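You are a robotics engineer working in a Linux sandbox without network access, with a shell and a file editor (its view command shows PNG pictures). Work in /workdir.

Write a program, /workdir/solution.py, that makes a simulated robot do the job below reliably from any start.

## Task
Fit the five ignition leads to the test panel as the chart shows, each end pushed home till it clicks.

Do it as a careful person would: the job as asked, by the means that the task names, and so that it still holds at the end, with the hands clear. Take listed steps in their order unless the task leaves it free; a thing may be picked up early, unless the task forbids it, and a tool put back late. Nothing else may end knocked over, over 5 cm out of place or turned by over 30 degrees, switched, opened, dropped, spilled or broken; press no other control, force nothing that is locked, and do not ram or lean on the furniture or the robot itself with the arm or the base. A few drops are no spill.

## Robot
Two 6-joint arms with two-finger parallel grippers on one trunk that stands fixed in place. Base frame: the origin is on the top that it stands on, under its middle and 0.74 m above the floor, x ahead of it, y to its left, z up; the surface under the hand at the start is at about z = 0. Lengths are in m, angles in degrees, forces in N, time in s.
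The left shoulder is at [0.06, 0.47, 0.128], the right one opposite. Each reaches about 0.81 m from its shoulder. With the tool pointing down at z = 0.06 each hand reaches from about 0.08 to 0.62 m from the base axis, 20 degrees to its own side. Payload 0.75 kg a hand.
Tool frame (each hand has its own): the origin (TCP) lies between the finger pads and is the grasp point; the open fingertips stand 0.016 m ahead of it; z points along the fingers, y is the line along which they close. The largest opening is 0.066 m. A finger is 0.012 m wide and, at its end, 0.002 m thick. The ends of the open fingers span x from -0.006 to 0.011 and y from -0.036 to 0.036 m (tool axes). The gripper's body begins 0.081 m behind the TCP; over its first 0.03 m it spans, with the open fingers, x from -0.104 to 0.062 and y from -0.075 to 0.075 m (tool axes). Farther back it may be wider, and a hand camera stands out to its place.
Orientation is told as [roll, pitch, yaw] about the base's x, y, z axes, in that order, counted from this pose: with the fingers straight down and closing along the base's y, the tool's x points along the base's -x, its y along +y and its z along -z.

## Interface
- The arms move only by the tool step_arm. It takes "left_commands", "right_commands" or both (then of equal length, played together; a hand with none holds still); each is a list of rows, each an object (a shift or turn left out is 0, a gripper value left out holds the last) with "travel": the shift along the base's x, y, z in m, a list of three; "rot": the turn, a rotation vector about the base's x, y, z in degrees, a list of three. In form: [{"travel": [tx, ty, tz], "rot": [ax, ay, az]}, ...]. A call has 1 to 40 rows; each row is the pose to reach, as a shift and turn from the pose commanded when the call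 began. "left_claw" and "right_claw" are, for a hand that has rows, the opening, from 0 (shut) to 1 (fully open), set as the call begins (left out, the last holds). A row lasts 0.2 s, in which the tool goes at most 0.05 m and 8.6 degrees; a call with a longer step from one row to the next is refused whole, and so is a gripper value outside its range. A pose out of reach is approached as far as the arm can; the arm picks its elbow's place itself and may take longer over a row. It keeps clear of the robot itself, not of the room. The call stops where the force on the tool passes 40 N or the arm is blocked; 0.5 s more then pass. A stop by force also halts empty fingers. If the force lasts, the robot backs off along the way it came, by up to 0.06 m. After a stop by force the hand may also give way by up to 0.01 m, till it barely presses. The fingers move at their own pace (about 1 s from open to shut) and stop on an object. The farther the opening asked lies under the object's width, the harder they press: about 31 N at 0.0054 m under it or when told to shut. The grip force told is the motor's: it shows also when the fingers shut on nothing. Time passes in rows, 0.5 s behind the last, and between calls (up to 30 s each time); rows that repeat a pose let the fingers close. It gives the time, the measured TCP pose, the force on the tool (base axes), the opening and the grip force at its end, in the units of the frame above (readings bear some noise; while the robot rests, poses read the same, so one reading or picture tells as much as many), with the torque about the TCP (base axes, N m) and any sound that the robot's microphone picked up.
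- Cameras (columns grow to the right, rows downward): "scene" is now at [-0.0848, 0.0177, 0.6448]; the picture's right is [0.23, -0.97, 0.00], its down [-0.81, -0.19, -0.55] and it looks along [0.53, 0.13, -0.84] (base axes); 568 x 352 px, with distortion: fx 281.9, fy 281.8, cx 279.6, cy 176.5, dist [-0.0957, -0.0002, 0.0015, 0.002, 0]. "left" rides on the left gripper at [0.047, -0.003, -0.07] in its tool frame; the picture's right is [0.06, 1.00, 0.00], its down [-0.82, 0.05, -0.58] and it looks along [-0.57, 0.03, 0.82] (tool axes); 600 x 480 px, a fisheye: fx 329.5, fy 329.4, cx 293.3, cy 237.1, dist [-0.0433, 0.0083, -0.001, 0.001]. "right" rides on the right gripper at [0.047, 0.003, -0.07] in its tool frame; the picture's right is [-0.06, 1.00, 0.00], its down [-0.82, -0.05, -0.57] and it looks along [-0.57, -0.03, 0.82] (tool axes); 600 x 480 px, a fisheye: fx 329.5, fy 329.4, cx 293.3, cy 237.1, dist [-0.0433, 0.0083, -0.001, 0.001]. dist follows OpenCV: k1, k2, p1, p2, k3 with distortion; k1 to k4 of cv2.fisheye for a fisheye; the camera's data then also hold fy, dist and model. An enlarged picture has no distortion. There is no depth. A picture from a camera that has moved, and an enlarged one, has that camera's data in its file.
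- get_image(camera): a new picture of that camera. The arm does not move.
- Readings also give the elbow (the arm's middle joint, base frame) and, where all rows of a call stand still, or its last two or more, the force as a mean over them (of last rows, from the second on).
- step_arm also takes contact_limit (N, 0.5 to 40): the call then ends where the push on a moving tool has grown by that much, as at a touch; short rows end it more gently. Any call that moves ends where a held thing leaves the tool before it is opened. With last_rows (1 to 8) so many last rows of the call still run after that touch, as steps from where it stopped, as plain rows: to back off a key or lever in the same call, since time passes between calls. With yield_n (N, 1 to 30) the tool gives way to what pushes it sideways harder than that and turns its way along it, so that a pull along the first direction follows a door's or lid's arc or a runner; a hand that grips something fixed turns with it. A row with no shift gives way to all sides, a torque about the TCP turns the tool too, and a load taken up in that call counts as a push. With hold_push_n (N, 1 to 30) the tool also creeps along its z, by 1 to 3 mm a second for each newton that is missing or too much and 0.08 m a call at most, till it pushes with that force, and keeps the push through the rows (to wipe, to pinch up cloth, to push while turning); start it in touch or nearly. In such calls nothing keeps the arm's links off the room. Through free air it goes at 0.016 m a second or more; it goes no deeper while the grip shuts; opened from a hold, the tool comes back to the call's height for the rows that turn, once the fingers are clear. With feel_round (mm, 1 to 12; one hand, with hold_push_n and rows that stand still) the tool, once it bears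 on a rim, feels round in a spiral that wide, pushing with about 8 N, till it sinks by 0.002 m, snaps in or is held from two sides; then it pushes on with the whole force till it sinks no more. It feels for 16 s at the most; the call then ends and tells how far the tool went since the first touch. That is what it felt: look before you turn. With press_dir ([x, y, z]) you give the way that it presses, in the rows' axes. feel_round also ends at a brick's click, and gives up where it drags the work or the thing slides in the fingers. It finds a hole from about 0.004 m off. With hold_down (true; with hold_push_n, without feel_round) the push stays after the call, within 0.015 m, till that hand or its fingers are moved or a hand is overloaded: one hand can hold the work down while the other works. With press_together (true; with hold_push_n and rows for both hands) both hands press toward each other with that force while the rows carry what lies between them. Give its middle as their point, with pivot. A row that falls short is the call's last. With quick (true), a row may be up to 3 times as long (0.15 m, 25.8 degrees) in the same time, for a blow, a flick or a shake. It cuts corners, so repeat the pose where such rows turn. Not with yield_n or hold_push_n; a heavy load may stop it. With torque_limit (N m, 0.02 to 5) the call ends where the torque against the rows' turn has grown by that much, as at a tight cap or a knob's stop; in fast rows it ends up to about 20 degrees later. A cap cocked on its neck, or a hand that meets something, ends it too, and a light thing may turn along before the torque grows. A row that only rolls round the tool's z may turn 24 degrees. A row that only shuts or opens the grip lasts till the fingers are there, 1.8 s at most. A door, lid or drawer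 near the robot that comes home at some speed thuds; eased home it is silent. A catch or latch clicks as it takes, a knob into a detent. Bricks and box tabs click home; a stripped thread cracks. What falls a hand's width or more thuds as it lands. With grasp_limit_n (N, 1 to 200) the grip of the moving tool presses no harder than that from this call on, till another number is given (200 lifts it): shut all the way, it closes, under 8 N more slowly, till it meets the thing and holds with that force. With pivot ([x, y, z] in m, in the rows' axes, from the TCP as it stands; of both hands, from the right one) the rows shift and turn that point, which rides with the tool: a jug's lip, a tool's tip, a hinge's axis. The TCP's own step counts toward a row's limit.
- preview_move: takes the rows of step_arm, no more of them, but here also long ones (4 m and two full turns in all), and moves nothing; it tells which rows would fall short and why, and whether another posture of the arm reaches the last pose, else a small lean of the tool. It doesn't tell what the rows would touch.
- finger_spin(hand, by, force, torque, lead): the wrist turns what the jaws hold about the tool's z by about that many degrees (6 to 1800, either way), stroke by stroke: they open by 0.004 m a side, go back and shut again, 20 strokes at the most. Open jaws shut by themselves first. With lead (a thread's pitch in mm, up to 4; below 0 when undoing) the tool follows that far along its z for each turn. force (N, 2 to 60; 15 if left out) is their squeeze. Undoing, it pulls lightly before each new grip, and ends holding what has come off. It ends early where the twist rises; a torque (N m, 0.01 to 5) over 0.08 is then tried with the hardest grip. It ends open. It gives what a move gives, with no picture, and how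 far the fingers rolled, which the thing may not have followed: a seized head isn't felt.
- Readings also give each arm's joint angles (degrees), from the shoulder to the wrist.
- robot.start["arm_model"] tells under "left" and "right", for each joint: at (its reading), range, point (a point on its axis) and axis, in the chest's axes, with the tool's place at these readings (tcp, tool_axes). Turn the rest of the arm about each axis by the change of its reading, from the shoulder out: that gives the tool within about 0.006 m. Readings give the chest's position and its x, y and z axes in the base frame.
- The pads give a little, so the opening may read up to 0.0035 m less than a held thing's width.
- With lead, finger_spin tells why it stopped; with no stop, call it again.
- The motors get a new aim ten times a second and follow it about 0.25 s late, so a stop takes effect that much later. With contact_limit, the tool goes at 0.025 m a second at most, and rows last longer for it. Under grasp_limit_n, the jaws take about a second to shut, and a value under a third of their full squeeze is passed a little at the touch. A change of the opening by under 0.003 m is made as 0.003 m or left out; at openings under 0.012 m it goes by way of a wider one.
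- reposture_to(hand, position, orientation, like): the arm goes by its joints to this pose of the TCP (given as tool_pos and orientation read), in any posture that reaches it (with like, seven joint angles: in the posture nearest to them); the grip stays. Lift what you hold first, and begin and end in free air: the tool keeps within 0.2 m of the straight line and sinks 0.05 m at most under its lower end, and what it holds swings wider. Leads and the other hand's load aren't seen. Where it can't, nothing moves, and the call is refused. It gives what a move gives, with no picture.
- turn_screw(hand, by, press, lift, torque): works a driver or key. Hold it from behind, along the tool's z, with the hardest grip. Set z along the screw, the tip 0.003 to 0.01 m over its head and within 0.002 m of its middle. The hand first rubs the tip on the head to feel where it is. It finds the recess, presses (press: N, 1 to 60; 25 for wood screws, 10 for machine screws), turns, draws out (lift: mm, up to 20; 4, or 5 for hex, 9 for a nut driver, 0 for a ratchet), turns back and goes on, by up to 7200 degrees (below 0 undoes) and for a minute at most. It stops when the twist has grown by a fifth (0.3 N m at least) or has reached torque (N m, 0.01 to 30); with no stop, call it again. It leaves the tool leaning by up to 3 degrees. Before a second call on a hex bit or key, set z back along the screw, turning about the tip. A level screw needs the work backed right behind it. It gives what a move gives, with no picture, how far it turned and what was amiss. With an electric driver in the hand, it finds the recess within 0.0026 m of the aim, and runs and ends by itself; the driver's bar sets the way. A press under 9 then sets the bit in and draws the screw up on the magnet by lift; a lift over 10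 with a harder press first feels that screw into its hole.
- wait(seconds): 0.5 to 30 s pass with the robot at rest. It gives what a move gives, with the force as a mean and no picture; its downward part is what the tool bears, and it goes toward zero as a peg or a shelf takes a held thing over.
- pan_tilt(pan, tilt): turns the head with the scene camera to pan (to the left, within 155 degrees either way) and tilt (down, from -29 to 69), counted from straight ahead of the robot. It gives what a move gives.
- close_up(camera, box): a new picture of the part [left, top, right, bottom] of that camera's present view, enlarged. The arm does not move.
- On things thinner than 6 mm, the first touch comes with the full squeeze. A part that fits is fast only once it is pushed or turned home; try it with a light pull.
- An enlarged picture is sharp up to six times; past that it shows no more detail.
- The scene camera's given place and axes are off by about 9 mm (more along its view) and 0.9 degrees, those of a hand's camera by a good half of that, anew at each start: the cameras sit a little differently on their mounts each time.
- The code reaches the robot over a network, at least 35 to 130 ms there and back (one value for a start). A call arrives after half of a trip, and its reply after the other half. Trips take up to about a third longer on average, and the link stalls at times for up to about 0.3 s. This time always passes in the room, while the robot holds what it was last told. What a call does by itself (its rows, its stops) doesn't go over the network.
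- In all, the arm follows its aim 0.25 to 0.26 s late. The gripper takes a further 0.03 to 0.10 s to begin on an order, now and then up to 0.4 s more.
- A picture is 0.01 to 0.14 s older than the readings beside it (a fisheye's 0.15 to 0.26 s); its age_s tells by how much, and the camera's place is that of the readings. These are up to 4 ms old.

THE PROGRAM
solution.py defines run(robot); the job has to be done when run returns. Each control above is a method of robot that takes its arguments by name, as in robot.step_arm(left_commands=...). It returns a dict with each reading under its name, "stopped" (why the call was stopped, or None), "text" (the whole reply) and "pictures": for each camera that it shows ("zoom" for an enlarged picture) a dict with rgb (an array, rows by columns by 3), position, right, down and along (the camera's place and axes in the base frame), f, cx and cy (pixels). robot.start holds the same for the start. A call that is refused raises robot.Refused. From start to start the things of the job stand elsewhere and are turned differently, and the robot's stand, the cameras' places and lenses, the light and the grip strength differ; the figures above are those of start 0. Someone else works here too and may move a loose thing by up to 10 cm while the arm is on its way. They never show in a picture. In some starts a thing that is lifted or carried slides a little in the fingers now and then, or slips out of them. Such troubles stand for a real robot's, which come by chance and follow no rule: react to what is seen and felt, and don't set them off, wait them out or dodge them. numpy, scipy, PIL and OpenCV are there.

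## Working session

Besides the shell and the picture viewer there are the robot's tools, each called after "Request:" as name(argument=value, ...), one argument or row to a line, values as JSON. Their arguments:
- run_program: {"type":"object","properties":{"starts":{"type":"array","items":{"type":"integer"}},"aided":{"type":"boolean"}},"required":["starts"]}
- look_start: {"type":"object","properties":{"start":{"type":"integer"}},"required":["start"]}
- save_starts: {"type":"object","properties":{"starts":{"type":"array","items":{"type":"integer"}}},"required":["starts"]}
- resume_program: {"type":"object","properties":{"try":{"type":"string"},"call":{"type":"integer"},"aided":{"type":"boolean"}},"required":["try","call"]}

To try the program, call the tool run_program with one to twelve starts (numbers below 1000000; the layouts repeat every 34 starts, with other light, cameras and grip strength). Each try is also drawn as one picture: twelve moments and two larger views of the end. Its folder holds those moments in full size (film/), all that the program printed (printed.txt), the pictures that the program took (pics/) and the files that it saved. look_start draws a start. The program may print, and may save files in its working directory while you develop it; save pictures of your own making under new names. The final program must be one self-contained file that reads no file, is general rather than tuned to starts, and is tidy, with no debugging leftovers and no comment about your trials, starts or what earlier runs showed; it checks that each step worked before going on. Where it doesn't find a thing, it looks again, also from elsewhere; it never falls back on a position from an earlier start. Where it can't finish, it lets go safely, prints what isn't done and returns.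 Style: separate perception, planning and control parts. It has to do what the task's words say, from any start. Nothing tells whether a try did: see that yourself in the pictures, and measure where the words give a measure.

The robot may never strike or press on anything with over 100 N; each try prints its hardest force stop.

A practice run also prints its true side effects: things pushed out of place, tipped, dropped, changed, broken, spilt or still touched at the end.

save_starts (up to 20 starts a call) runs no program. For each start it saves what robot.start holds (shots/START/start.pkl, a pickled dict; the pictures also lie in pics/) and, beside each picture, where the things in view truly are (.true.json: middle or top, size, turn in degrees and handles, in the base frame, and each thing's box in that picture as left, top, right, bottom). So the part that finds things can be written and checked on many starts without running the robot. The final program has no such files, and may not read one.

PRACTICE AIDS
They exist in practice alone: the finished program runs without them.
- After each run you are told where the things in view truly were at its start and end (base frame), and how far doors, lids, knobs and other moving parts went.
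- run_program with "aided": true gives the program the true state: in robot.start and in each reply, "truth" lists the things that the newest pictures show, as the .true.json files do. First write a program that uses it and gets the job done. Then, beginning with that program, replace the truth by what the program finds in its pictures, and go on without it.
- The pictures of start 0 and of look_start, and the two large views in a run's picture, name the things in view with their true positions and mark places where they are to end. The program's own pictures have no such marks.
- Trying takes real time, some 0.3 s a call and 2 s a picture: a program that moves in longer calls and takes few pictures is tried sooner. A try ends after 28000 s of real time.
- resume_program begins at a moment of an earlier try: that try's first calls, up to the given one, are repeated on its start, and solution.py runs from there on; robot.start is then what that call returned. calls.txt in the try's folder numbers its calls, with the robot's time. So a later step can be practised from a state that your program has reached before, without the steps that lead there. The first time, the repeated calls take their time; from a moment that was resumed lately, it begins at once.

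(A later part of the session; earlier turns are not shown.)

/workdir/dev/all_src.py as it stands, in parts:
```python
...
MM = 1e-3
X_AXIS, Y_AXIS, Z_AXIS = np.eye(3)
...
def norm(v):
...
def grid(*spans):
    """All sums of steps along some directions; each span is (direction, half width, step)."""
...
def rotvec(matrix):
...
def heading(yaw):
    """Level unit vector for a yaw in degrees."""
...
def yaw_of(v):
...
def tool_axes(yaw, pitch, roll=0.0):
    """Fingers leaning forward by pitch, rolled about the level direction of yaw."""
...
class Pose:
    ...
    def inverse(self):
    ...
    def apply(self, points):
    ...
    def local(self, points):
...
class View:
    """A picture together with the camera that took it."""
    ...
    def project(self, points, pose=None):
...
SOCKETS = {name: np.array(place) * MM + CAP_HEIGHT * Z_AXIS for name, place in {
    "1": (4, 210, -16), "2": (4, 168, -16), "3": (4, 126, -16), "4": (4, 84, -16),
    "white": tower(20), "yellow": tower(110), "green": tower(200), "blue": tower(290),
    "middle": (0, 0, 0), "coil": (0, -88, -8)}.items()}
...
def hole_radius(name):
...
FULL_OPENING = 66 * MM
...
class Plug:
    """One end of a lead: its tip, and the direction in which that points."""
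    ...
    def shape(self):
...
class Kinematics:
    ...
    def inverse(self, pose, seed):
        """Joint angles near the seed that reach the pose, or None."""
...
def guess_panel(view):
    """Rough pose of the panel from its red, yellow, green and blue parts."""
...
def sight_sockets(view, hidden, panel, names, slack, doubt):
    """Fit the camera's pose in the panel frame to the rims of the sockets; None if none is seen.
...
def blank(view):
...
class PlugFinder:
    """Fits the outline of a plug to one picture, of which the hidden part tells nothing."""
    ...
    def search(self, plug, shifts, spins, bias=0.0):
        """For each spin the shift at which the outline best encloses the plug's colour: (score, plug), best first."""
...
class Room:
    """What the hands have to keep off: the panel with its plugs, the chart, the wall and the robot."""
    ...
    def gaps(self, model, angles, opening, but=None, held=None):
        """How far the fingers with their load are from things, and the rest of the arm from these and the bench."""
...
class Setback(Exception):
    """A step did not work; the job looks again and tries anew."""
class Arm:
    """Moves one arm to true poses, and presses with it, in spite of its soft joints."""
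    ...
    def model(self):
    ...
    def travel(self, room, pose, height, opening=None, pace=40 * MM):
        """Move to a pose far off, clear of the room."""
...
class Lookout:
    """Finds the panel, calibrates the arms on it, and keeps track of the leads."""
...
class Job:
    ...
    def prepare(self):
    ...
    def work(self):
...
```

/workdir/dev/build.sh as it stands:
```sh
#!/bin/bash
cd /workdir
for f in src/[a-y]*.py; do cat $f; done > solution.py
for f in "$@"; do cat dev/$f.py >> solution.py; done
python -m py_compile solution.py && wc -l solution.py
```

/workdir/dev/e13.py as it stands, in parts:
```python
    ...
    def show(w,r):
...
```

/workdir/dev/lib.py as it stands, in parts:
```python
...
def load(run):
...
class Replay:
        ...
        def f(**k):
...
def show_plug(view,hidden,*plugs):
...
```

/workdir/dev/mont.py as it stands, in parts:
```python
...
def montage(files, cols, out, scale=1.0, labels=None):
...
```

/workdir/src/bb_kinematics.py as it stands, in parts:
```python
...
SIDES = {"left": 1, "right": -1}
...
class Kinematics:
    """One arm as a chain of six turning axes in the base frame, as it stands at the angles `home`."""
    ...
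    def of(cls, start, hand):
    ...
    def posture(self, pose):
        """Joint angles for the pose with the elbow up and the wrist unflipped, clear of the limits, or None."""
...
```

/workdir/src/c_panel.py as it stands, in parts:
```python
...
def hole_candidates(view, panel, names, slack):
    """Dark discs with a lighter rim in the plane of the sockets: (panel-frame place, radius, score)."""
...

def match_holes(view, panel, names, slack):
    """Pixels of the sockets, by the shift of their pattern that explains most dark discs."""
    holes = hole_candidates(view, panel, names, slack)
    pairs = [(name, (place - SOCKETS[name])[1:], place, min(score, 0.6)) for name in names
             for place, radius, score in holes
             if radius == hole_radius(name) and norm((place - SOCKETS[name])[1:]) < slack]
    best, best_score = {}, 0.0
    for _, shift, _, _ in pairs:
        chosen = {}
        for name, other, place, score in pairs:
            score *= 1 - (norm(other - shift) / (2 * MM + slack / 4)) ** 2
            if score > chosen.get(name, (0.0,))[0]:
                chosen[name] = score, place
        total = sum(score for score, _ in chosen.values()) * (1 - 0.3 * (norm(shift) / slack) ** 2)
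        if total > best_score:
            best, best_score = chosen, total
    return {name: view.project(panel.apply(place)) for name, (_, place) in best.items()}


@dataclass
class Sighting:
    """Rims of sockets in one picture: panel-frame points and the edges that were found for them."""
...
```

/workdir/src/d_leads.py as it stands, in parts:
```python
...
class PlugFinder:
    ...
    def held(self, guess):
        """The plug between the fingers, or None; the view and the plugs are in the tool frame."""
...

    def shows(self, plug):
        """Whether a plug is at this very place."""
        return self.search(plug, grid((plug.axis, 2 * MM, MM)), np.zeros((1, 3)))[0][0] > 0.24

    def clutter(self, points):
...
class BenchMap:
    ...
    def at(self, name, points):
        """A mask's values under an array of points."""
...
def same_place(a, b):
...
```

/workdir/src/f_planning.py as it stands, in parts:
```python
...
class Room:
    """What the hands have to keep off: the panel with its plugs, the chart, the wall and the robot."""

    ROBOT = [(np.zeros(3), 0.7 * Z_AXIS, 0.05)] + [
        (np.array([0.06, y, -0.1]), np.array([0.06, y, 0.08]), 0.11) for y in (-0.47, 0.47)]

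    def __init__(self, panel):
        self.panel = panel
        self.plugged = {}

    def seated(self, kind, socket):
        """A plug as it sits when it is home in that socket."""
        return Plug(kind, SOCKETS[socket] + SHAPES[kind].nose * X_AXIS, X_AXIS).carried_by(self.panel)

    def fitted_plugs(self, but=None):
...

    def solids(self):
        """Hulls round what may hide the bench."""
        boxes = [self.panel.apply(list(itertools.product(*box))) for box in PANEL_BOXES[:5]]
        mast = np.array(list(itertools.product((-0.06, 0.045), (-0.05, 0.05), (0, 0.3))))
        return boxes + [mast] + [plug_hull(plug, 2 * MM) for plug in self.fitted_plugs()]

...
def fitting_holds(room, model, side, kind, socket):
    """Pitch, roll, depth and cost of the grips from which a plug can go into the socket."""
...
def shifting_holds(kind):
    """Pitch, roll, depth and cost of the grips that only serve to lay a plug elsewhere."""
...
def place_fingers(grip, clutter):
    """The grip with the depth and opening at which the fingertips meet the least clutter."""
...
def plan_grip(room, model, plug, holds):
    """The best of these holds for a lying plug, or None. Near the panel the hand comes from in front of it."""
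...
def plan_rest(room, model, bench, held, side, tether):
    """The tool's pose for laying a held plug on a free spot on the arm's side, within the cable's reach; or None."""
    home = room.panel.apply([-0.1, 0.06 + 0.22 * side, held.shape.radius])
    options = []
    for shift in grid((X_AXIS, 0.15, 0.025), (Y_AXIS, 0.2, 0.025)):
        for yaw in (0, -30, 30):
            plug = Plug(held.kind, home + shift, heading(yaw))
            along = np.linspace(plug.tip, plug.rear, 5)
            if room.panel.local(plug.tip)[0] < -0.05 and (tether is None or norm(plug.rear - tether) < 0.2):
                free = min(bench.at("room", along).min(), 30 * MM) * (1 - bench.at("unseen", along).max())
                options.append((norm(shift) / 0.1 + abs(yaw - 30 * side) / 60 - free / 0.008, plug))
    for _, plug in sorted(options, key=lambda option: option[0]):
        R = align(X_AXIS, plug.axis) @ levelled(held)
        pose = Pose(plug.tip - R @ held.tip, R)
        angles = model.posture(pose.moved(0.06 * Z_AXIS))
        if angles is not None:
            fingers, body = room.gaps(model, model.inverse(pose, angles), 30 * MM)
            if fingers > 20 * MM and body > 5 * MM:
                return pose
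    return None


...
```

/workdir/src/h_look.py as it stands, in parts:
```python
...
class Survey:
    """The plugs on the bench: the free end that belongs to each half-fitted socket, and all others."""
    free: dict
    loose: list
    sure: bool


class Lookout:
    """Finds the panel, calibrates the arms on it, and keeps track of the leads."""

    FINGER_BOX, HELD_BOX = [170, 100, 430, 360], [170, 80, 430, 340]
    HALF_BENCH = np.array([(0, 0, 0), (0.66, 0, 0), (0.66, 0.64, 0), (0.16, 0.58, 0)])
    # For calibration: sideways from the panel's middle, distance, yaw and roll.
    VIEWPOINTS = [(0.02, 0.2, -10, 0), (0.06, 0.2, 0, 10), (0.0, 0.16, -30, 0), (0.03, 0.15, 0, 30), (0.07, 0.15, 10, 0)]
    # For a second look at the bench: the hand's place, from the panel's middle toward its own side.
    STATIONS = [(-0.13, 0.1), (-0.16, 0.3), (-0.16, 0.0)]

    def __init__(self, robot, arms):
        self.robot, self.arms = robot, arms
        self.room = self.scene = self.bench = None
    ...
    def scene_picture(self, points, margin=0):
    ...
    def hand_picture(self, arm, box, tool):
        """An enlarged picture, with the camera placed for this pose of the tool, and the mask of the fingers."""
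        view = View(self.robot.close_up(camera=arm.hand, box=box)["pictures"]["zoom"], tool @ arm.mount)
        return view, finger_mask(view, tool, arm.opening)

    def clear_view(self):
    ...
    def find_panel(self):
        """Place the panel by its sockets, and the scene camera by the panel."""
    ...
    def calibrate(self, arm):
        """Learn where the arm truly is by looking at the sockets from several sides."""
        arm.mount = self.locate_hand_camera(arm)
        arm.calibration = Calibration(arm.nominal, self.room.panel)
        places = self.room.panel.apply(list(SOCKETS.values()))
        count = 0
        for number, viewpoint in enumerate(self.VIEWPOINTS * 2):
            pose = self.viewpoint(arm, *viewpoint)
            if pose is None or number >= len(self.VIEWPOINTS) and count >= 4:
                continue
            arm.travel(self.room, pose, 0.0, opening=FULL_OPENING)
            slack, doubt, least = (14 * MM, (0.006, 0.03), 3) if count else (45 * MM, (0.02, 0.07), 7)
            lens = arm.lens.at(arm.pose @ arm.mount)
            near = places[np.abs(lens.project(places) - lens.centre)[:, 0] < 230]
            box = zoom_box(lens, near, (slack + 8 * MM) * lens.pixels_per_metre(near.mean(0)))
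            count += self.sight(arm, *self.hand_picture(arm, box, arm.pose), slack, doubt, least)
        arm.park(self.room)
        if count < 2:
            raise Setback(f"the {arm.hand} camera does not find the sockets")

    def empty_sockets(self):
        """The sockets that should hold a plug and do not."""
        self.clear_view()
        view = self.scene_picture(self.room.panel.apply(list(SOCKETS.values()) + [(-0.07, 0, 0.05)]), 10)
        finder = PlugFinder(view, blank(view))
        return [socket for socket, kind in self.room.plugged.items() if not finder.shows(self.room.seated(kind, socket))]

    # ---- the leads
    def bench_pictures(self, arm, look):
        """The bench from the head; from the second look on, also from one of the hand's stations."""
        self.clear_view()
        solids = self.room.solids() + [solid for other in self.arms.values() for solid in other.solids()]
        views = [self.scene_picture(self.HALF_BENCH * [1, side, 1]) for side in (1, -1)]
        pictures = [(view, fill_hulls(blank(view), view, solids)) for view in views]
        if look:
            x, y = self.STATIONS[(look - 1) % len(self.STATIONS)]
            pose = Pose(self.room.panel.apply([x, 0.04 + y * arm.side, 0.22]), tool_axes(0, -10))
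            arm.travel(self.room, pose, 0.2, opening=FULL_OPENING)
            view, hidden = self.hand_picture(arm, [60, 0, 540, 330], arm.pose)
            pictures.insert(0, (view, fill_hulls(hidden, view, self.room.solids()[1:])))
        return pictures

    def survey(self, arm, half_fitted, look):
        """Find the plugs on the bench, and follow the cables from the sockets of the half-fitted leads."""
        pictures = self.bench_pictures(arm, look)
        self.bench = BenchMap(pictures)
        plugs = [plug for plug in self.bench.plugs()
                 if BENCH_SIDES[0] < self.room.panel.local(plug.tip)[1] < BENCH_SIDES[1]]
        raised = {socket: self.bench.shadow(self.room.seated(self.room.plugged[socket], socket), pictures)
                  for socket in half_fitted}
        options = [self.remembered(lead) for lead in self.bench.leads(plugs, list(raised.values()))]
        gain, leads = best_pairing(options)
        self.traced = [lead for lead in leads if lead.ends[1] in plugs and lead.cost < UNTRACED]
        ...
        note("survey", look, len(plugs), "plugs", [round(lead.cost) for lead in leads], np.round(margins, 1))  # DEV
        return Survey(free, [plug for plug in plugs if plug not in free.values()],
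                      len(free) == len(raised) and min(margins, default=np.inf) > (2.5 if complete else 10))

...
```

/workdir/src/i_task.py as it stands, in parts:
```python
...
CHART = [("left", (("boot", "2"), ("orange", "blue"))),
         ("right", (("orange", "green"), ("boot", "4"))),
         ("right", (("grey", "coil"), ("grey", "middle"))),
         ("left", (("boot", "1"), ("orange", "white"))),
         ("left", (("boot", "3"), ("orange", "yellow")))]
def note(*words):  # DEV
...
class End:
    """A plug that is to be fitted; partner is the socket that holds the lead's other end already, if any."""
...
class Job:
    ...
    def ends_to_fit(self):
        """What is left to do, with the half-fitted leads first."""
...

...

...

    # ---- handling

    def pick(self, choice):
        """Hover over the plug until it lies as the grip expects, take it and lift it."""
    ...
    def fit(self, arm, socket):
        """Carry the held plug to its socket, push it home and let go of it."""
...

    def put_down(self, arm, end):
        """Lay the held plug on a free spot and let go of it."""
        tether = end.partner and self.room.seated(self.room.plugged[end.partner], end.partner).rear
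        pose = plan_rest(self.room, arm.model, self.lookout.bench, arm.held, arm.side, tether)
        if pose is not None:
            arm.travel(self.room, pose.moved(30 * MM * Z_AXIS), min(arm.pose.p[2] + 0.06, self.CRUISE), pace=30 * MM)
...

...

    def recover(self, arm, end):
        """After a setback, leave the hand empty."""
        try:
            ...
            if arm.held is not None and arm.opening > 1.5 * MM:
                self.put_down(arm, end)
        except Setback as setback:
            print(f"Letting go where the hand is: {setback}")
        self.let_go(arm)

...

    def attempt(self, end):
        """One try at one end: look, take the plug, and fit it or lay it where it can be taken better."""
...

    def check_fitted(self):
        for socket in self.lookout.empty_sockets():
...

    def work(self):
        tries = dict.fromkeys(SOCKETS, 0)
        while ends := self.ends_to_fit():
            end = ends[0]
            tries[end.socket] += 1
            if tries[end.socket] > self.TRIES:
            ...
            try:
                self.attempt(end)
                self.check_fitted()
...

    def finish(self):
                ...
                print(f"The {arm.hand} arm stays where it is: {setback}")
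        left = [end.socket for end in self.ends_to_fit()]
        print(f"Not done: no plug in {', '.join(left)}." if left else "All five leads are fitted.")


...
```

```bash
cd /workdir && sed -n '/left orange yellow/,$p' runs/022_start16/notes.txt | head -32 | cut -c1-200; python dev/calls.py 022_start16 296 306 | cut -c1-200; cat > dev/p1.py <<'E'
import sys; sys.path.insert(0,'/workdir/dev')
from lib import *
import lib
lib.note=lambda *a:None
run=sys.argv[1]
R=Replay(run); job=Job(R)
ims=[]
def shows(self,plug):
    s=self.search(plug, grid((plug.axis, 2 * MM, MM)), np.zeros((1, 3)))[0][0]
    print('%.2f'%s,end=' ')
    if s<0.24: ims.append(show_plug(self.view,self.hidden,plug)); ims.append(self.view.rgb[:,:,::-1].copy())
    return s>0.24
PlugFinder.shows=shows
_c=Job.check_fitted
def check(self): _c(self); print()
Job.check_fitted=check
try: job.prepare(); job.work()
except (Done,Setback) as e: print(e)
if ims: montage(ims[:2],2,'view/m1.png',1.2,[0,1])
E
python dev/p1.py 022_start16 | head -14
```

```text
[277] left orange yellow [-112.1  323.     7.5] 69  0.7
[279]     rating 0.82 0.96
[279]   lying [-2.2 -1.4  1.8] -1 [297.6 169.8   9.3]
[279]   grip 26 0 0.031 0.025 [ 4.5 11.1 -0.6] 0.66
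[281]   down [ 0.1 -0.  -0.1] [ 0.2 -0.8  3.9]
[284]     rating 0.63 0.85
[284]   held 0.0125 [-0.6  0.2  0. ] [-0.2 -0.9 -0.4]
[287]     rating 0.4 0.75
[287]   held 0.0125 [ 0.4  0.1 -0.6] [-0.1  0.2 -0.3]
[287]   sighted ['yellow'] [ 0.1 -0.1 -0.2]
[287]   fit yellow 40 0.65 0 0
[289]    set [-2.7 -0.9  0.4] [-0.1 -0.1] [-4.8 10.1 -1.2] 
[290]    wiggle 4 [ 1.4 -0.7 -0.7] [0.3 0.4] [-9.2  6.9  4.8] 
[291]    wiggle 7 [ 6.  -0.6 -0.6] [-1.  -0.5] [-7.   0.9 -1.6] 
[293]    push 10 [ 8.3 -0.5 -0.1] [-0.4 -0.3] [-15.8   8.5  -0.2] 
[295]    push 10 [ 8.7 -0.8 -0.5] [-0. -0.] [-18.6  13.5   0.7] 
[297]    push 14 [10.3 -0.3 -0.5] [0.2 0.2] [-20.1   8.5   4.8] 
[299]    push 18 [11.4 -0.2 -0.3] [-0.4 -0.4] [-19.7   5.3   0.2] 
[301]    push 22 [12.8 -0.4 -0.4] [-0.2 -0.4] [-0.3  2.6 -0.8] snap
[304]    off [ 5.  -9.4  0.1]
[309] survey 0 0 plugs [] []
[311] SETBACK the left arm has no clear way
[313] survey 0 0 plugs [] []
[315] SETBACK the left arm has no clear way
[317] survey 0 0 plugs [] []
[319] SETBACK the left arm has no clear way
[321] survey 0 0 plugs [] []
[323] SETBACK the left arm has no clear way
[325] survey 0 0 plugs [] []
[327] SETBACK the left arm has no clear way
[329] survey 0 0 plugs [] []
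[331] SETBACK the left arm has no clear way
296 left 5 cmd [-3.5 -3.8  0.7] [-0.4 -0.1 -0.5] None pos [ 409.9 -128.9  113.6] [-42.4, -17.0, 19.2] F [-20.8, 18.1, 1.3] o 0.0125  
297 left 8 cmd [25.2 18.5  1.1] [ 0.3 -0.6  2.4] None pos [ 411.4 -128.5  113.6] [-42.7, -16.9, 19.5] F [-0.3, 3.6, -0.1] o 0.0125  stopped in row 5 (left hand): the arm was blocked; the comma
298 left 7 cmd [56.6 32.7 -1.2] [ 0.5 -1.3  4.5] None pos [ 411.3 -128.8  113.5] [-42.4, -17.1, 19.0] F [-17.9, 12.3, -0.6] o 0.0125  
299 left 9 cmd [45.3 34.   2.7] [ 0.4 -1.2  4.2] None pos [ 412.5 -128.2  113.5] [-42.5, -17.5, 18.9] F [-0.6, 2.6, -0.9] o 0.0125  stopped in row 4 (left hand): the arm was blocked; the comma
300 left 7 cmd [57.  32.8 -1.1] [ 0.1 -0.8  5. ] None pos [ 412.4 -128.7  113.5] [-42.2, -17.1, 19.0] F [-17.5, 13.8, 0.5] o 0.0125  
301 left 10 cmd [64.8 50.7  3.9] [ 0.6 -1.8  6.2] None pos [ 413.9 -128.3  113.5] [-42.4, -17.4, 18.8] F [-0.3, 2.6, -0.8] o 0.0125 snap stopped in row 4 (left hand): the arm was blocked; the comma
302 left 2 cmd [0. 0. 0.] [0. 0. 0.] None pos [ 413.9 -128.3  113.5] [-42.4, -17.4, 18.8] F [-0.6, 1.9, -1.8] o 0.0125  
303 left 1 cmd [0. 0. 0.] [0. 0. 0.] 20 pos [ 413.4 -128.   113. ] [-42.2, -17.2, 18.8] F [-2.8, 3.9, -1.2] o 0.0198  
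304 left 6 cmd [-10.   31.1  37.8] [-0.2  0.1  0.1] None pos [ 403.4 -100.1  141.2] [-41.4, -16.9, 18.6] F [5.0, -9.4, 0.1] o 0.0198  
305 left 31 cmd [-137.9  506.9  170.5] [38.  19.3 -3.6] None pos [267.5 407.5 332.7] [-1.4, -5.4, 6.3] F [0.8, -0.3, -3.4] o 0.0198  
306 left 5 cmd [-17.1  73.3  12.7] [-0.3  7.3 -1.5] None pos [248.9 481.1 348.4] [-1.5, 1.5, 5.0] F [-1.8, -0.4, -4.8] o 0.0198  
0.43 
0.43 0.38 
0.44 0.39 0.51 
0.44 0.38 0.48 0.45 
0.45 0.38 0.47 0.46 0.41 
0.44 0.38 0.48 0.45 0.33 
0.44 0.36 0.47 0.45 0.34 0.48 
0.44 0.37 0.47 0.45 0.34 0.48 0.43 
0.45 0.34 0.46 0.45 0.34 0.48 0.42 0.30 
0.42 0.33 0.47 0.44 0.34 0.48 0.42 0.31 0.46 
0.42 0.32 0.43 0.44 0.34 0.47 0.40 0.32 0.45 0.23 The plug is no longer in socket yellow.

Trying socket yellow again: the left arm has no clear way
Trying socket yellow again: the left arm has no clear way
```

View /workdir/view/m1.png

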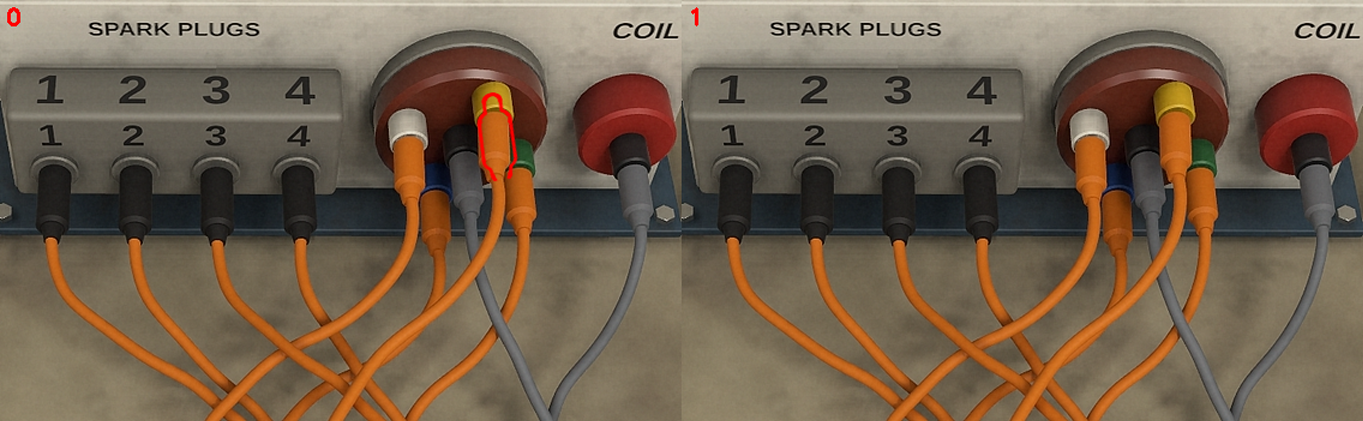

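```bash
cd /workdir && cat src/bb_kinematics.py && cat > dev/p2.py <<'E'
import sys; sys.path.insert(0,'/workdir/dev')
from lib import *
st=pickle.load(open('/workdir/shots/0/start.pkl','rb'))
for hand,side in SIDES.items():
  m=Kinematics.of(st,hand)
  for px,py in ((.32,-.14),(.44,-.13),(.44,.03),(.34,-.03)):
    room=Room(Pose(np.array([px,py,0]),np.eye(3)))
    out=[]
    for x,y in Lookout.STATIONS:
        row=''
        for z in (0.22,0.18):
          for pitch in (-10,0,10,20,30):
            pose=Pose(room.panel.apply([x,0.04+y*side,z]),tool_axes(0,pitch))
            a=m.posture(pose)
            row+='-' if a is None else '%d'%min(9,max(0,min(room.gaps(m,a,0.066))*100))
          row+=' '
        out.append(row)
    print(hand,px,py,out)
E
python dev/p2.py
```

```text
# ======================================================================================
# The arm's model
# ======================================================================================

JOINTS = [0, 1, 3, 4, 5, 6]
SIDES = {"left": 1, "right": -1}
ORIGIN = Pose(np.zeros(3), np.eye(3))


def frame_of(position, axes):
    return Pose(np.array(position, float), Rotation.from_matrix(np.transpose(axes)).as_matrix())


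@dataclass(frozen=True, eq=False)
class Kinematics:
    """One arm as a chain of six turning axes in the base frame, as it stands at the angles `home`."""
    home: np.ndarray
    limits: np.ndarray
    points: np.ndarray
    axes: np.ndarray
    tool: Pose

    @classmethod
    def of(cls, start, hand):
        model, chest = start["arm_model"][hand], frame_of(start["chest position"], start["chest axes"])
        return cls(np.radians(model["at"])[JOINTS], np.radians(model["range"])[JOINTS],
                   chest.apply(np.array(model["point"])[JOINTS]), unit(np.array(model["axis"])[JOINTS]) @ chest.R.T,
                   chest @ frame_of(model["tcp"], model["tool_axes"]))

    def corrected(self, base, offsets, tool):
        """The same arm on a displaced base, with offsets in its joints and a displaced tool."""
        return Kinematics(self.home - offsets, self.limits, base.apply(self.points), self.axes @ base.R.T,
                          base @ self.tool @ tool)

    def chain(self, angles):
        """The tool's pose, and a point on each axis with its direction."""
        R, p = np.eye(3), np.zeros(3)
        points, axes = np.empty((6, 3)), np.empty((6, 3))
        for j in range(6):
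            points[j], axes[j] = R @ self.points[j] + p, R @ self.axes[j]
            R = R @ turn(self.axes[j] * (angles[j] - self.home[j]))
            p = points[j] - R @ self.points[j]
        return Pose(p, R) @ self.tool, points, axes

    def forward(self, angles):
        return self.chain(angles)[0]

    def inverse(self, pose, seed):
        """Joint angles near the seed that reach the pose, or None."""
        angles = np.array(seed, float)
        weights = np.array([1, 1, 1, 0.2, 0.2, 0.2])
        for _ in range(30):
            tool, points, axes = self.chain(angles)
            miss = tool.to(pose) * weights
            if norm(miss) < 0.02 * MM:
                return angles
            J = (np.c_[np.cross(axes, tool.p - points), axes] * weights).T
            step = np.linalg.solve(J.T @ J + 1e-5 * np.eye(6), J.T @ miss)
            angles += step * min(1.0, 0.5 / np.abs(step).max())
        return None

    def posture(self, pose):
        """Joint angles for the pose with the elbow up and the wrist unflipped, clear of the limits, or None."""
        shoulder, elbow, wrist = self.points[[1, 2, 4]]
        upper, lower = norm(elbow - shoulder), norm(wrist - elbow)
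        reach = pose.apply(self.tool.local(wrist)) - shoulder
        if norm(reach) > upper + lower - 8 * MM or norm(reach[:2]) < 0.1:
            return None
        azimuth = yaw_of(reach)
        angles = self.inverse(pose, np.radians([-azimuth, 0, 80, 0, 80, wrap(yaw_of(pose.R[:, 1]) - 90 - azimuth)]))
        if angles is None:
            return None
        angles = np.radians(wrap(np.degrees(angles)))
        inside = np.all(np.abs(angles - self.limits.mean(1)) < np.ptp(self.limits, axis=1) / 2 - 0.08)
        return angles if inside and angles[2] > 0.4 and angles[4] > 0.2 and abs(angles[3]) < 1.9 else None
left 0.32 -0.14 ['76420 76420 ', '99999 99999 ', '----- ----- ']
left 0.44 -0.13 ['--999 99999 ', '99999 99999 ', '----- ----- ']
left 0.44 0.03 ['99999 99999 ', '99999 99998 ', '99999 99999 ']
left 0.34 -0.03 ['99985 99985 ', '99999 77776 ', '65310 65310 ']
right 0.32 -0.14 ['9999- 9999- ', '44--- 11--- ', '87--- 87--- ']
right 0.44 -0.13 ['99999 99999 ', '99999 99998 ', '99999 99999 ']
right 0.44 0.03 ['-9999 99999 ', '99999 99999 ', '----- ----6 ']
right 0.34 -0.03 ['9996- 9996- ', '9999- 9998- ', '653-- 653-- ']
```

```bash
cd /workdir && cat > dev/p3.py <<'E'
import sys; sys.path.insert(0,'/workdir/dev')
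from lib import *
for run in sorted(glob.glob('/workdir/runs/02[0-2]*')):
    run=os.path.basename(run)
    try: log=load(run)
    except Exception: continue
    P=[r for n,k,r in log[1:8] if r.get('pictures')]
    scene=View(P[0]['pictures']['scene']); guess=guess_panel(scene); view=View(P[1]['pictures']['zoom'],scene.pose)
    seen=sight_sockets(view, blank(view), guess, list(SOCKETS), 30 * MM, (0.03, 0.02))
    place=view.pose@seen.camera.inverse(); m=place.apply(SOCKETS['middle'])
    ray=m-view.pose.p
    print(run,m*1000,(m+ray*(0.08-m[2])/ray[2])*1000,np.degrees(rotvec(place.R)),(view.pose.p-seen.camera.p)*1000)
E
python dev/p3.py; grep -h "tower plug middle" /dev/null; ls runs | tail -12
```

```text
016_start0
017_start4
018_start4
019_start4
020_start4
021_start0
021_start16
021_start4
022_start0
022_start16
022_start3
022_start7Traceback (most recent call last):
  File "/workdir/dev/p3.py", line 8, in <module>
    scene=View(P[0]['pictures']['scene']); guess=guess_panel(scene); view=View(P[1]['pictures']['zoom'],scene.pose)
               ~~~~~~~~~~~~~~~~^^^^^^^^^
KeyError: 'scene'
```

```bash
cd /workdir && sed -i "s/02\[0-2\]/02[1-2]/; s/P=\[r for n,k,r in log\[1:8\] if r.get('pictures')\]/P=[r for n,k,r in log[1:8] if n in ('get_image','close_up')]/" dev/p3.py && python dev/p3.py
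```

```text
021_start0 [ 435.15 -111.57   76.23] [ 431.66 -110.82   80.  ] [0.78 0.45 0.81] [ 437.92 -126.64    2.  ]
021_start16 [ 421.68 -126.78   82.09] [ 423.59 -127.25   80.  ] [ 0.3   0.31 -0.01] [ 424.73 -129.6     5.53]
021_start4 [382.41 -77.58  84.55] [386.26 -78.22  80.  ] [-0.14 -0.45  0.38] [377.46 -79.32   0.65]
022_start0 [ 435.21 -111.46   76.26] [ 431.75 -110.73   80.  ] [0.72 0.47 0.75] [ 438.26 -125.45    2.07]
022_start16 [ 421.61 -126.75   82.07] [ 423.5  -127.23   80.  ] [ 0.29  0.32 -0.02] [ 424.75 -129.39    5.55]
022_start3 [ 351.39 -114.41   74.74] [ 347.31 -113.34   80.  ] [ 0.5  -0.18  0.66] [ 348.28 -124.35   -5.57]
022_start7 [ 328.54 -135.34   75.85] [ 325.49 -134.35   80.  ] [-0.65  0.57 -0.16] [ 334.51 -127.78   -1.48]
```

```bash
cd /workdir && python - <<'E'
import re
def sub(path,old,new):
    s=open(path).read(); assert s.count(old)==1,(path,old[:60],s.count(old)); open(path,'w').write(s.replace(old,new))
s=open('src/c_panel.py').read()
a=s.index('def match_holes'); b=s.index('@dataclass\nclass Sighting')
s=s[:a]+'''def match_holes(view, panel, names, slack):
    """Pixels of the sockets, by the shift, turn and scale of their pattern that explain most dark discs."""
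    pairs = [(name, place, min(score, 0.6)) for place, radius, score in hole_candidates(view, panel, names, slack)
             for name in names if radius == hole_radius(name) and norm((place - SOCKETS[name])[1:]) < slack]
    if not pairs:
        return {}
    owners, places, scores = map(np.array, zip(*pairs))
    pattern, found = np.array([SOCKETS[name] for name in owners]) @ [0, 1, 1j], places @ [0, 1, 1j]
    best, best_total = {}, 0.0
    for warp in grid((1, 3.5 * slack, 0.04), (1j, 2 * slack, 0.04)).ravel():
        shifts = found - pattern - warp * (pattern - pattern.mean())
        fits = scores * (1 - (np.abs(shifts[:, None] - shifts) / (2 * MM + slack / 6)) ** 2)
        fits = {name: np.maximum(fits, 0) * (owners == name) for name in names}
        totals = sum(fit.max(1) for fit in fits.values()) * (1 - 0.3 * np.abs(shifts / slack) ** 2 - abs(warp) / 2)
        k = totals.argmax()
        if totals[k] > best_total:
            best, best_total = {name: places[fit[k].argmax()] for name, fit in fits.items() if fit[k].any()}, totals[k]
    return {name: view.project(panel.apply(place)) for name, place in best.items()}


'''+s[b:]
open('src/c_panel.py','w').write(s)

sub('src/h_look.py','''        """An enlarged picture, with the camera placed for this pose of the tool, and the mask of the fingers."""
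        view = View(self.robot.close_up(camera=arm.hand, box=box)["pictures"]["zoom"], tool @ arm.mount)
''','''        """The sharpest picture of a box, with the camera placed for this pose of the tool, and the fingers' mask."""
        if box[2] - box[0] > self.WIDEST_ZOOM:
            view = View(self.robot.get_image(camera=arm.hand)["pictures"][arm.hand], tool @ arm.mount)
        else:
            view = View(self.robot.close_up(camera=arm.hand, box=box)["pictures"]["zoom"], tool @ arm.mount)
''')
sub('src/h_look.py','''    FINGER_BOX, HELD_BOX = [170, 100, 430, 360], [170, 80, 430, 340]
''','''    FINGER_BOX, HELD_BOX, BENCH_BOX = [170, 100, 430, 360], [170, 80, 430, 340], [60, 0, 540, 330]
    WIDEST_ZOOM = 480
''')
sub('src/h_look.py','(45 * MM, (0.02, 0.07), 7)','(55 * MM, (0.02, 0.07), 7)')
sub('src/h_look.py','''        """The sockets that should hold a plug and do not."""
        self.clear_view()
        view = self.scene_picture(self.room.panel.apply(list(SOCKETS.values()) + [(-0.07, 0, 0.05)]), 10)
        finder = PlugFinder(view, blank(view))
        return [socket for socket, kind in self.room.plugged.items() if not finder.shows(self.room.seated(kind, socket))]
''','''        """The sockets that should hold a plug, where none is to be seen or a faint one lets the hole show."""
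        self.clear_view()
        view = self.scene_picture(self.room.panel.apply(list(SOCKETS.values()) + [(-0.07, 0, 0.05)]), 10)
        finder = PlugFinder(view, blank(view))
        seen = sight_sockets(view, blank(view), self.room.panel, list(SOCKETS), 3 * MM, (0.001, 0.002))
        holes = seen.names if seen else []
        return [socket for socket, kind in self.room.plugged.items()
                if finder.likeness(self.room.seated(kind, socket)) < (0.3 if socket in holes else 0.12)]
''')
sub('src/d_leads.py','''    def shows(self, plug):
        """Whether a plug is at this very place."""
        return self.search(plug, grid((plug.axis, 2 * MM, MM)), np.zeros((1, 3)))[0][0] > 0.24
''','''    def likeness(self, plug):
        """How much the picture looks like a plug at this very place."""
        return self.search(plug, grid((plug.axis, 2 * MM, MM)), grid((Z_AXIS, 0.05, 0.05)))[0][0]
''')
sub('src/h_look.py','''        if look:
            x, y = self.STATIONS[(look - 1) % len(self.STATIONS)]
            pose = Pose(self.room.panel.apply([x, 0.04 + y * arm.side, 0.22]), tool_axes(0, -10))
            arm.travel(self.room, pose, 0.2, opening=FULL_OPENING)
            view, hidden = self.hand_picture(arm, [60, 0, 540, 330], arm.pose)
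''','''        x, y = self.STATIONS[(look - 1) % len(self.STATIONS)]
        pose = look and plan_station(self.room, arm.model, self.room.panel.apply([x, 0.04 + y * arm.side, 0.22]))
        if pose:
            arm.travel(self.room, pose, 0.2, opening=FULL_OPENING)
            view, hidden = self.hand_picture(arm, self.BENCH_BOX, arm.pose)
''')
sub('src/h_look.py','''    """The plugs on the bench: the free end that belongs to each half-fitted socket, and all others."""
    free: dict
    loose: list
''','''    """The plugs on the bench: the free end for each half-fitted socket, and all others with their mates, if known."""
    free: dict
    mates: dict
''')
sub('src/h_look.py','''        return Survey(free, [plug for plug in plugs if plug not in free.values()],
                      len(free)''','''        mates = {lead.ends[k]: lead.ends[1 - k] for lead in self.traced for k in (0, 1)}
        return Survey(free, {plug: mates.get(plug) for plug in plugs if plug not in free.values()},
                      len(free)''')

sub('src/f_planning.py','''    def solids(self):
''','''    def in_front(self, plug):
        """Whether a lying plug is where the fitted leads hang."""
        return self.FRONT[0] < self.panel.local(plug.middle)[1] < self.FRONT[1]

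    def solids(self):
''')
sub('src/f_planning.py','''for y in (-0.47, 0.47)]
''','''for y in (-0.47, 0.47)]
    FRONT = -150 * MM, 255 * MM
''')
sub('src/f_planning.py','home = room.panel.apply([-0.1, 0.06 + 0.22 * side, held.shape.radius])','home = room.panel.apply([-0.08, 0.055 + 0.26 * side, held.shape.radius])')
sub('src/f_planning.py','''        for yaw in (0, -30, 30):
            plug = Plug(held.kind, home + shift, heading(yaw))
            along = np.linspace(plug.tip, plug.rear, 5)
            if room.panel.local(plug.tip)[0] < -0.05 and (tether is None or norm(plug.rear - tether) < 0.2):
                free = min(bench.at("room", along).min(), 30 * MM) * (1 - bench.at("unseen", along).max())
                options.append((norm(shift) / 0.1 + abs(yaw - 30 * side) / 60 - free / 0.008, plug))
''','''        for yaw in (0, 25, 50):
            plug = Plug(held.kind, home + shift, heading(side * yaw))
            along = np.linspace(plug.tip, plug.rear, 5)
            if tether is None or norm(plug.rear - tether) < 0.2:
                free = min(bench.at("room", along).min(), 20 * MM) * (1 - bench.at("unseen", along).max())
                options.append((norm(shift) / 0.05 + abs(yaw - 30) / 60 - free / 0.008 + 4 * room.in_front(plug), plug))
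''')
sub('src/f_planning.py','''# ======================================================================================
# Planning: routes
''','''def plan_station(room, model, place):
    """A pose near this place from which the hand's camera looks down on the bench, or None."""
    for shift in sorted(grid((X_AXIS, 0.04, 0.04), (Y_AXIS, 0.12, 0.04), (Z_AXIS, 0.04, 0.04)), key=norm):
        for pitch in (-10, 5):
            pose = Pose(place + shift, tool_axes(0, pitch))
            angles = model.posture(pose)
            if angles is not None and min(room.gaps(model, angles, FULL_OPENING)) > 30 * MM:
                return pose
    return None


# ======================================================================================
# Planning: routes
''')

s=open('src/i_task.py').read()
a=s.index('@dataclass\nclass Choice'); b=s.index('    # ---- handling')
s=s[:a]+'''@dataclass
class Candidate:
    """A lying plug that may serve as an end, its mate if that lies on the bench too, and what speaks against it."""
    end: End
    plug: Plug
    mate: Plug = None
    cost: float = 0.0


@dataclass
class Choice:
    """Which arm takes a plug and how, the holds that it may use, and whether it only lays the plug elsewhere."""
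    candidate: Candidate
    arm: Arm
    grip: Grip
    holds: list
    shifting: bool


class Job:
    CRUISE = 0.15
    TRIES, LOOKS = 10, 4
    AIMS = (0, 0), (0, 0), (0, 1.5), (0, -1.5), (1.5, 0), (-1.5, 0)

    def __init__(self, robot):
        self.arms = {hand: Arm(robot, hand) for hand in SIDES}
        self.lookout = Lookout(robot, self.arms)
        self.room = None
        self.missed = []

    # ---- deciding

    def leads_to_fit(self):
        """The open ends of each lead that is not yet fitted, with the half-fitted leads first."""
        plugged = {} if self.room is None else self.room.plugged
        leads = [[End(hand, kind, socket, other if other in plugged else None)
                  for (kind, socket), (_, other) in (ends, ends[::-1]) if socket not in plugged] for hand, ends in CHART]
        return sorted(filter(None, leads), key=len)

    def candidates(self, ends):
        """The plugs that may serve as one of these ends. Where that is in doubt, look again from elsewhere."""
        half_fitted = [lead[0].partner for lead in self.leads_to_fit() if lead[0].partner]
        first, likely = ends[0], []
        for look in range(self.LOOKS):
            survey = self.lookout.survey(self.arms[first.hand], half_fitted, look)
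            if first.partner:
                found = [Candidate(first, plug) for socket, plug in survey.free.items() if socket == first.partner]
            else:
                found = self.first_ends(ends, survey.mates)
            if found and survey.sure:
                return found
            likely = likely or found
        if not likely:
            raise Setback(f"the plug for socket {first.socket} is not to be seen")
        return likely

    def first_ends(self, ends, mates):
        """Leads are taken from the proper hand's side, the nearest first and by the inner end, so that the rest trails."""
        side = SIDES[ends[0].hand]
        found = []
        for plug, mate in mates.items():
            end = next((end for end in ends if end.kind == plug.kind), None)
            if end is not None:
                outward = side * (self.room.panel.local(plug.middle)[1] - 0.055)
                outer = end is not ends[0] if mate is None else side * (plug.middle - mate.middle)[1] > 0
                found.append(Candidate(end, plug, mate, 8 * abs(outward) + 20 * (outward < -0.05) + 8 * outer))
        least = min((candidate.cost for candidate in found), default=0.0)
        return [replace(candidate, cost=candidate.cost - least) for candidate in found]

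    def choose(self, candidates, ways=(False, True)):
        """The best grip on one of these plugs, by either arm, for fitting it or else for laying it elsewhere."""
        options = [(candidate.cost + 5 * shifting + 3 * (arm.hand != candidate.end.hand), candidate, arm, shifting)
                   for candidate in candidates for arm in self.arms.values() for shifting in ways]
        choices = []
        for handicap, candidate, arm, shifting in sorted(options, key=lambda option: option[0]):
            if any(choice.grip.cost < handicap for choice in choices):
                break
            plug, socket = candidate.plug, candidate.end.socket
            holds = shifting_holds(plug.kind) if shifting else fitting_holds(self.room, arm.model, arm.side, plug.kind, socket)
            grip = plan_grip(self.room, arm.model, plug, holds)
            if grip is not None:
                grip = place_fingers(grip, self.lookout.bench.clutter)
                misses = sum(same_place(plug, other) * (1 + (way == (arm, shifting))) for other, way in self.missed)
                choices.append(Choice(candidate, arm, replace(grip, cost=grip.cost + handicap + 2 * misses), holds, shifting))
        return min(choices, key=lambda choice: choice.grip.cost, default=None)

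    def decide(self, ends):
        """What to take next. A mate that would be left under the fitted leads is laid aside first."""
        choice = self.choose(self.candidates(ends))
        if choice is None:
            raise Setback(f"the plug for socket {ends[0].socket} cannot be gripped where it lies")
        first = choice.candidate
        if first.mate is not None and self.room.in_front(first.mate) and len(self.missed) < 3:
            return self.choose([Candidate(first.end, first.mate, first.plug)], ways=[True]) or choice
        return choice

'''+s[b:]
s=s.replace('''    def put_down(self, arm, end):
        """Lay the held plug on a free spot and let go of it."""
        tether = end.partner and self.room.seated(self.room.plugged[end.partner], end.partner).rear
        pose = plan_rest(self.room, arm.model, self.lookout.bench, arm.held, arm.side, tether)
''','''    def put_down(self, arm, candidate):
        """Lay the held plug on a free spot and let go of it."""
        partner = candidate.end.partner
        mate = self.room.seated(self.room.plugged[partner], partner) if partner else candidate.mate
        pose = plan_rest(self.room, arm.model, self.lookout.bench, arm.held, arm.side, mate and mate.rear)
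''')
s=s.replace('def recover(self, arm, end):','def recover(self, arm, candidate):').replace('''                self.put_down(arm, end)
        except Setback as setback:
            print(f"Letting''','''                self.put_down(arm, candidate)
        except Setback as setback:
            print(f"Letting''')
a=s.index('    def attempt('); b=s.index('    def check_fitted')
s=s[:a]+'''    def attempt(self, ends):
        """One try at a lead: look, take a plug, and fit it or lay it where it can be taken better."""
        choice = self.decide(ends)
        arm, candidate = choice.arm, choice.candidate
        note(arm.hand, candidate.plug.kind, candidate.end.socket, self.room.panel.local(candidate.plug.tip) * 1000, round(yaw_of(candidate.plug.axis)), "SHIFT" * choice.shifting, round(choice.grip.cost, 1))  # DEV
        self.missed.append((candidate.plug, (arm, choice.shifting)))
        try:
            self.pick(choice)
            if choice.shifting:
                self.put_down(arm, candidate)
            else:
                self.fit(arm, candidate.end.socket)
                self.missed = []
        except Setback:
            self.recover(arm, candidate)
            raise

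'''+s[b:]
s=s.replace('''        while ends := self.ends_to_fit():
            end = ends[0]
''','''        while leads := self.leads_to_fit():
            end = leads[0][0]
''').replace("self.attempt(end)","self.attempt(leads[0])").replace("[end.socket for end in self.ends_to_fit()]","[end.socket for lead in self.leads_to_fit() for end in lead]")
open('src/i_task.py','w').write(s)
E
sed -i 's/^def shows(self,plug)/def likeness(self,plug)/' dev/p1.py
cat > dev/p1.py <<'E'
import sys; sys.path.insert(0,'/workdir/dev')
from lib import *
for run in sys.argv[1:]:
    log=load(run)
    P=[r for n,k,r in log[1:8] if n in ('get_image','close_up')]
    class R: 
        def pan_tilt(s,**k): pass
        def get_image(s,**k): return P[0]
        def close_up(s,**k): return P[1]
    L=Lookout(R(),{}); room=L.find_panel()
    for i,(n,k,r) in enumerate(log):
        if i>10 and n=='close_up' and k['camera']=='scene' and k['box'][2]-k['box'][0]<220 and k['box'][3]-k['box'][1]<110:
            view=View(r['pictures']['zoom'],L.scene.pose); f=PlugFinder(view,blank(view))
            seen=sight_sockets(view, blank(view), room.panel, list(SOCKETS), 3 * MM, (0.001, 0.002)); holes=seen.names if seen else []
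            print(i,' '.join('%s%5.2f%s'%(s[:2],f.likeness(room.seated(kind,s)),'o' if s in holes else ' ') for _,e in CHART for kind,s in e))
E
python dev/p1.py 022_start16 022_start7; python dev/c1.py 022_start3 8
```

```text
panel [ 421.61 -126.75    0.  ] -0.022561074380429407 9
55 2 0.46  bl 0.07o gr 0.06o 4 0.11o co 0.08o mi 0.10o 1 0.21o wh 0.09  3 0.16o ye 0.13o
83 2 0.49  bl 0.45  gr 0.07o 4 0.11o co 0.08o mi 0.08o 1 0.21o wh 0.08o 3 0.16o ye 0.13o
106 2 0.50  bl 0.45  gr 0.51  4 0.11o co 0.08o mi 0.09o 1 0.21o wh 0.08o 3 0.16o ye 0.12o
131 2 0.50  bl 0.45  gr 0.49  4 0.45  co 0.08o mi 0.09o 1 0.20o wh 0.08  3 0.16o ye 0.12o
154 2 0.51  bl 0.45  gr 0.48  4 0.46  co 0.41  mi 0.09o 1 0.20o wh 0.08  3 0.16o ye 0.12o
169 2 0.50  bl 0.45  gr 0.48  4 0.46  co 0.39  mi 0.09o 1 0.21o wh 0.08  3 0.16o ye 0.12o
192 2 0.50  bl 0.43  gr 0.48  4 0.46  co 0.39  mi 0.48  1 0.20o wh 0.08o 3 0.16o ye 0.12o
218 2 0.50  bl 0.43  gr 0.48  4 0.45  co 0.39  mi 0.48  1 0.45  wh 0.07o 3 0.16o ye 0.12o
245 2 0.51  bl 0.40  gr 0.48  4 0.45  co 0.39  mi 0.48  1 0.47  wh 0.34  3 0.16o ye 0.13o
275 2 0.49  bl 0.40  gr 0.48  4 0.44  co 0.40  mi 0.48  1 0.47  wh 0.35  3 0.46  ye 0.13o
307 2 0.50  bl 0.39  gr 0.43  4 0.44  co 0.39  mi 0.47  1 0.47  wh 0.36  3 0.45  ye 0.23 
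panel [ 328.54 -135.34    0.  ] -0.15905538613450126 10
54 2 0.45  bl 0.07o gr 0.08o 4 0.18o co 0.07o mi 0.09o 1 0.11o wh 0.10o 3 0.17o ye 0.14o
81 2 0.47  bl 0.51  gr 0.08o 4 0.18o co 0.07o mi 0.10o 1 0.11o wh 0.10o 3 0.17o ye 0.13o
104 2 0.48  bl 0.51  gr 0.51  4 0.18o co 0.07o mi 0.10o 1 0.11o wh 0.10o 3 0.17o ye 0.13o
130 2 0.48  bl 0.51  gr 0.52  4 0.56  co 0.07o mi 0.11o 1 0.11o wh 0.10o 3 0.17o ye 0.13o
153 2 0.49  bl 0.51  gr 0.51  4 0.57  co 0.43  mi 0.10o 1 0.10o wh 0.10o 3 0.17o ye 0.13o
262 2 0.47  bl 0.47  gr 0.52  4 0.52  co 0.43  mi 0.10o 1 0.11o wh 0.10o 3 0.17o ye 0.12o
287 2 0.47  bl 0.45  gr 0.51  4 0.54  co 0.42  mi 0.48  1 0.11o wh 0.09o 3 0.17o ye 0.13o
312 2 0.47  bl 0.45  gr 0.51  4 0.53  co 0.42  mi 0.48  1 0.47  wh 0.10o 3 0.17o ye 0.13o
337 2 0.47  bl 0.37  gr 0.50  4 0.53  co 0.43  mi 0.48  1 0.46  wh 0.44  3 0.17o ye 0.13o
368 2 0.46  bl 0.37  gr 0.52  4 0.53  co 0.42  mi 0.48  1 0.45  wh 0.43  3 0.52  ye 0.13o
394 2 0.47  bl 0.36  gr 0.43  4 0.53  co 0.41  mi 0.48  1 0.43  wh 0.42  3 0.54  ye 0.30 
[1160.2 1160.2] [568 351] ['1', '2', '3', '4', 'white', 'yellow', 'green', 'blue', 'middle', 'coil'] ['1', '2', '3', '4', 'white', 'yellow', 'green', 'blue', 'middle', 'coil']
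panel [ 351.39 -114.41    0.  ] 0.6581958191070298 10
left mount [ 7.92 -4.26 -4.87]
DIVERGED at 8 close_up get_image
```

```bash
cd /workdir && dev/build.sh logproxy && python - <<'E'
import sys; sys.path.insert(0,'/workdir/dev')
from lib import *
import lib
Lookout.WIDEST_ZOOM=1000
R=Replay('022_start3',10); job=Job(R)
try: job.prepare()
except (Done,Setback) as e: print(e)
E
```

```text
2020 solution.py
panel [ 351.39 -114.41    0.  ] 0.6581958191070298 10
left mount [ 7.92 -4.26 -4.87]
  sighted 10 [21.54 12.7   2.79]
  sighted 10 [ 1.3 -1.   1. ]
```

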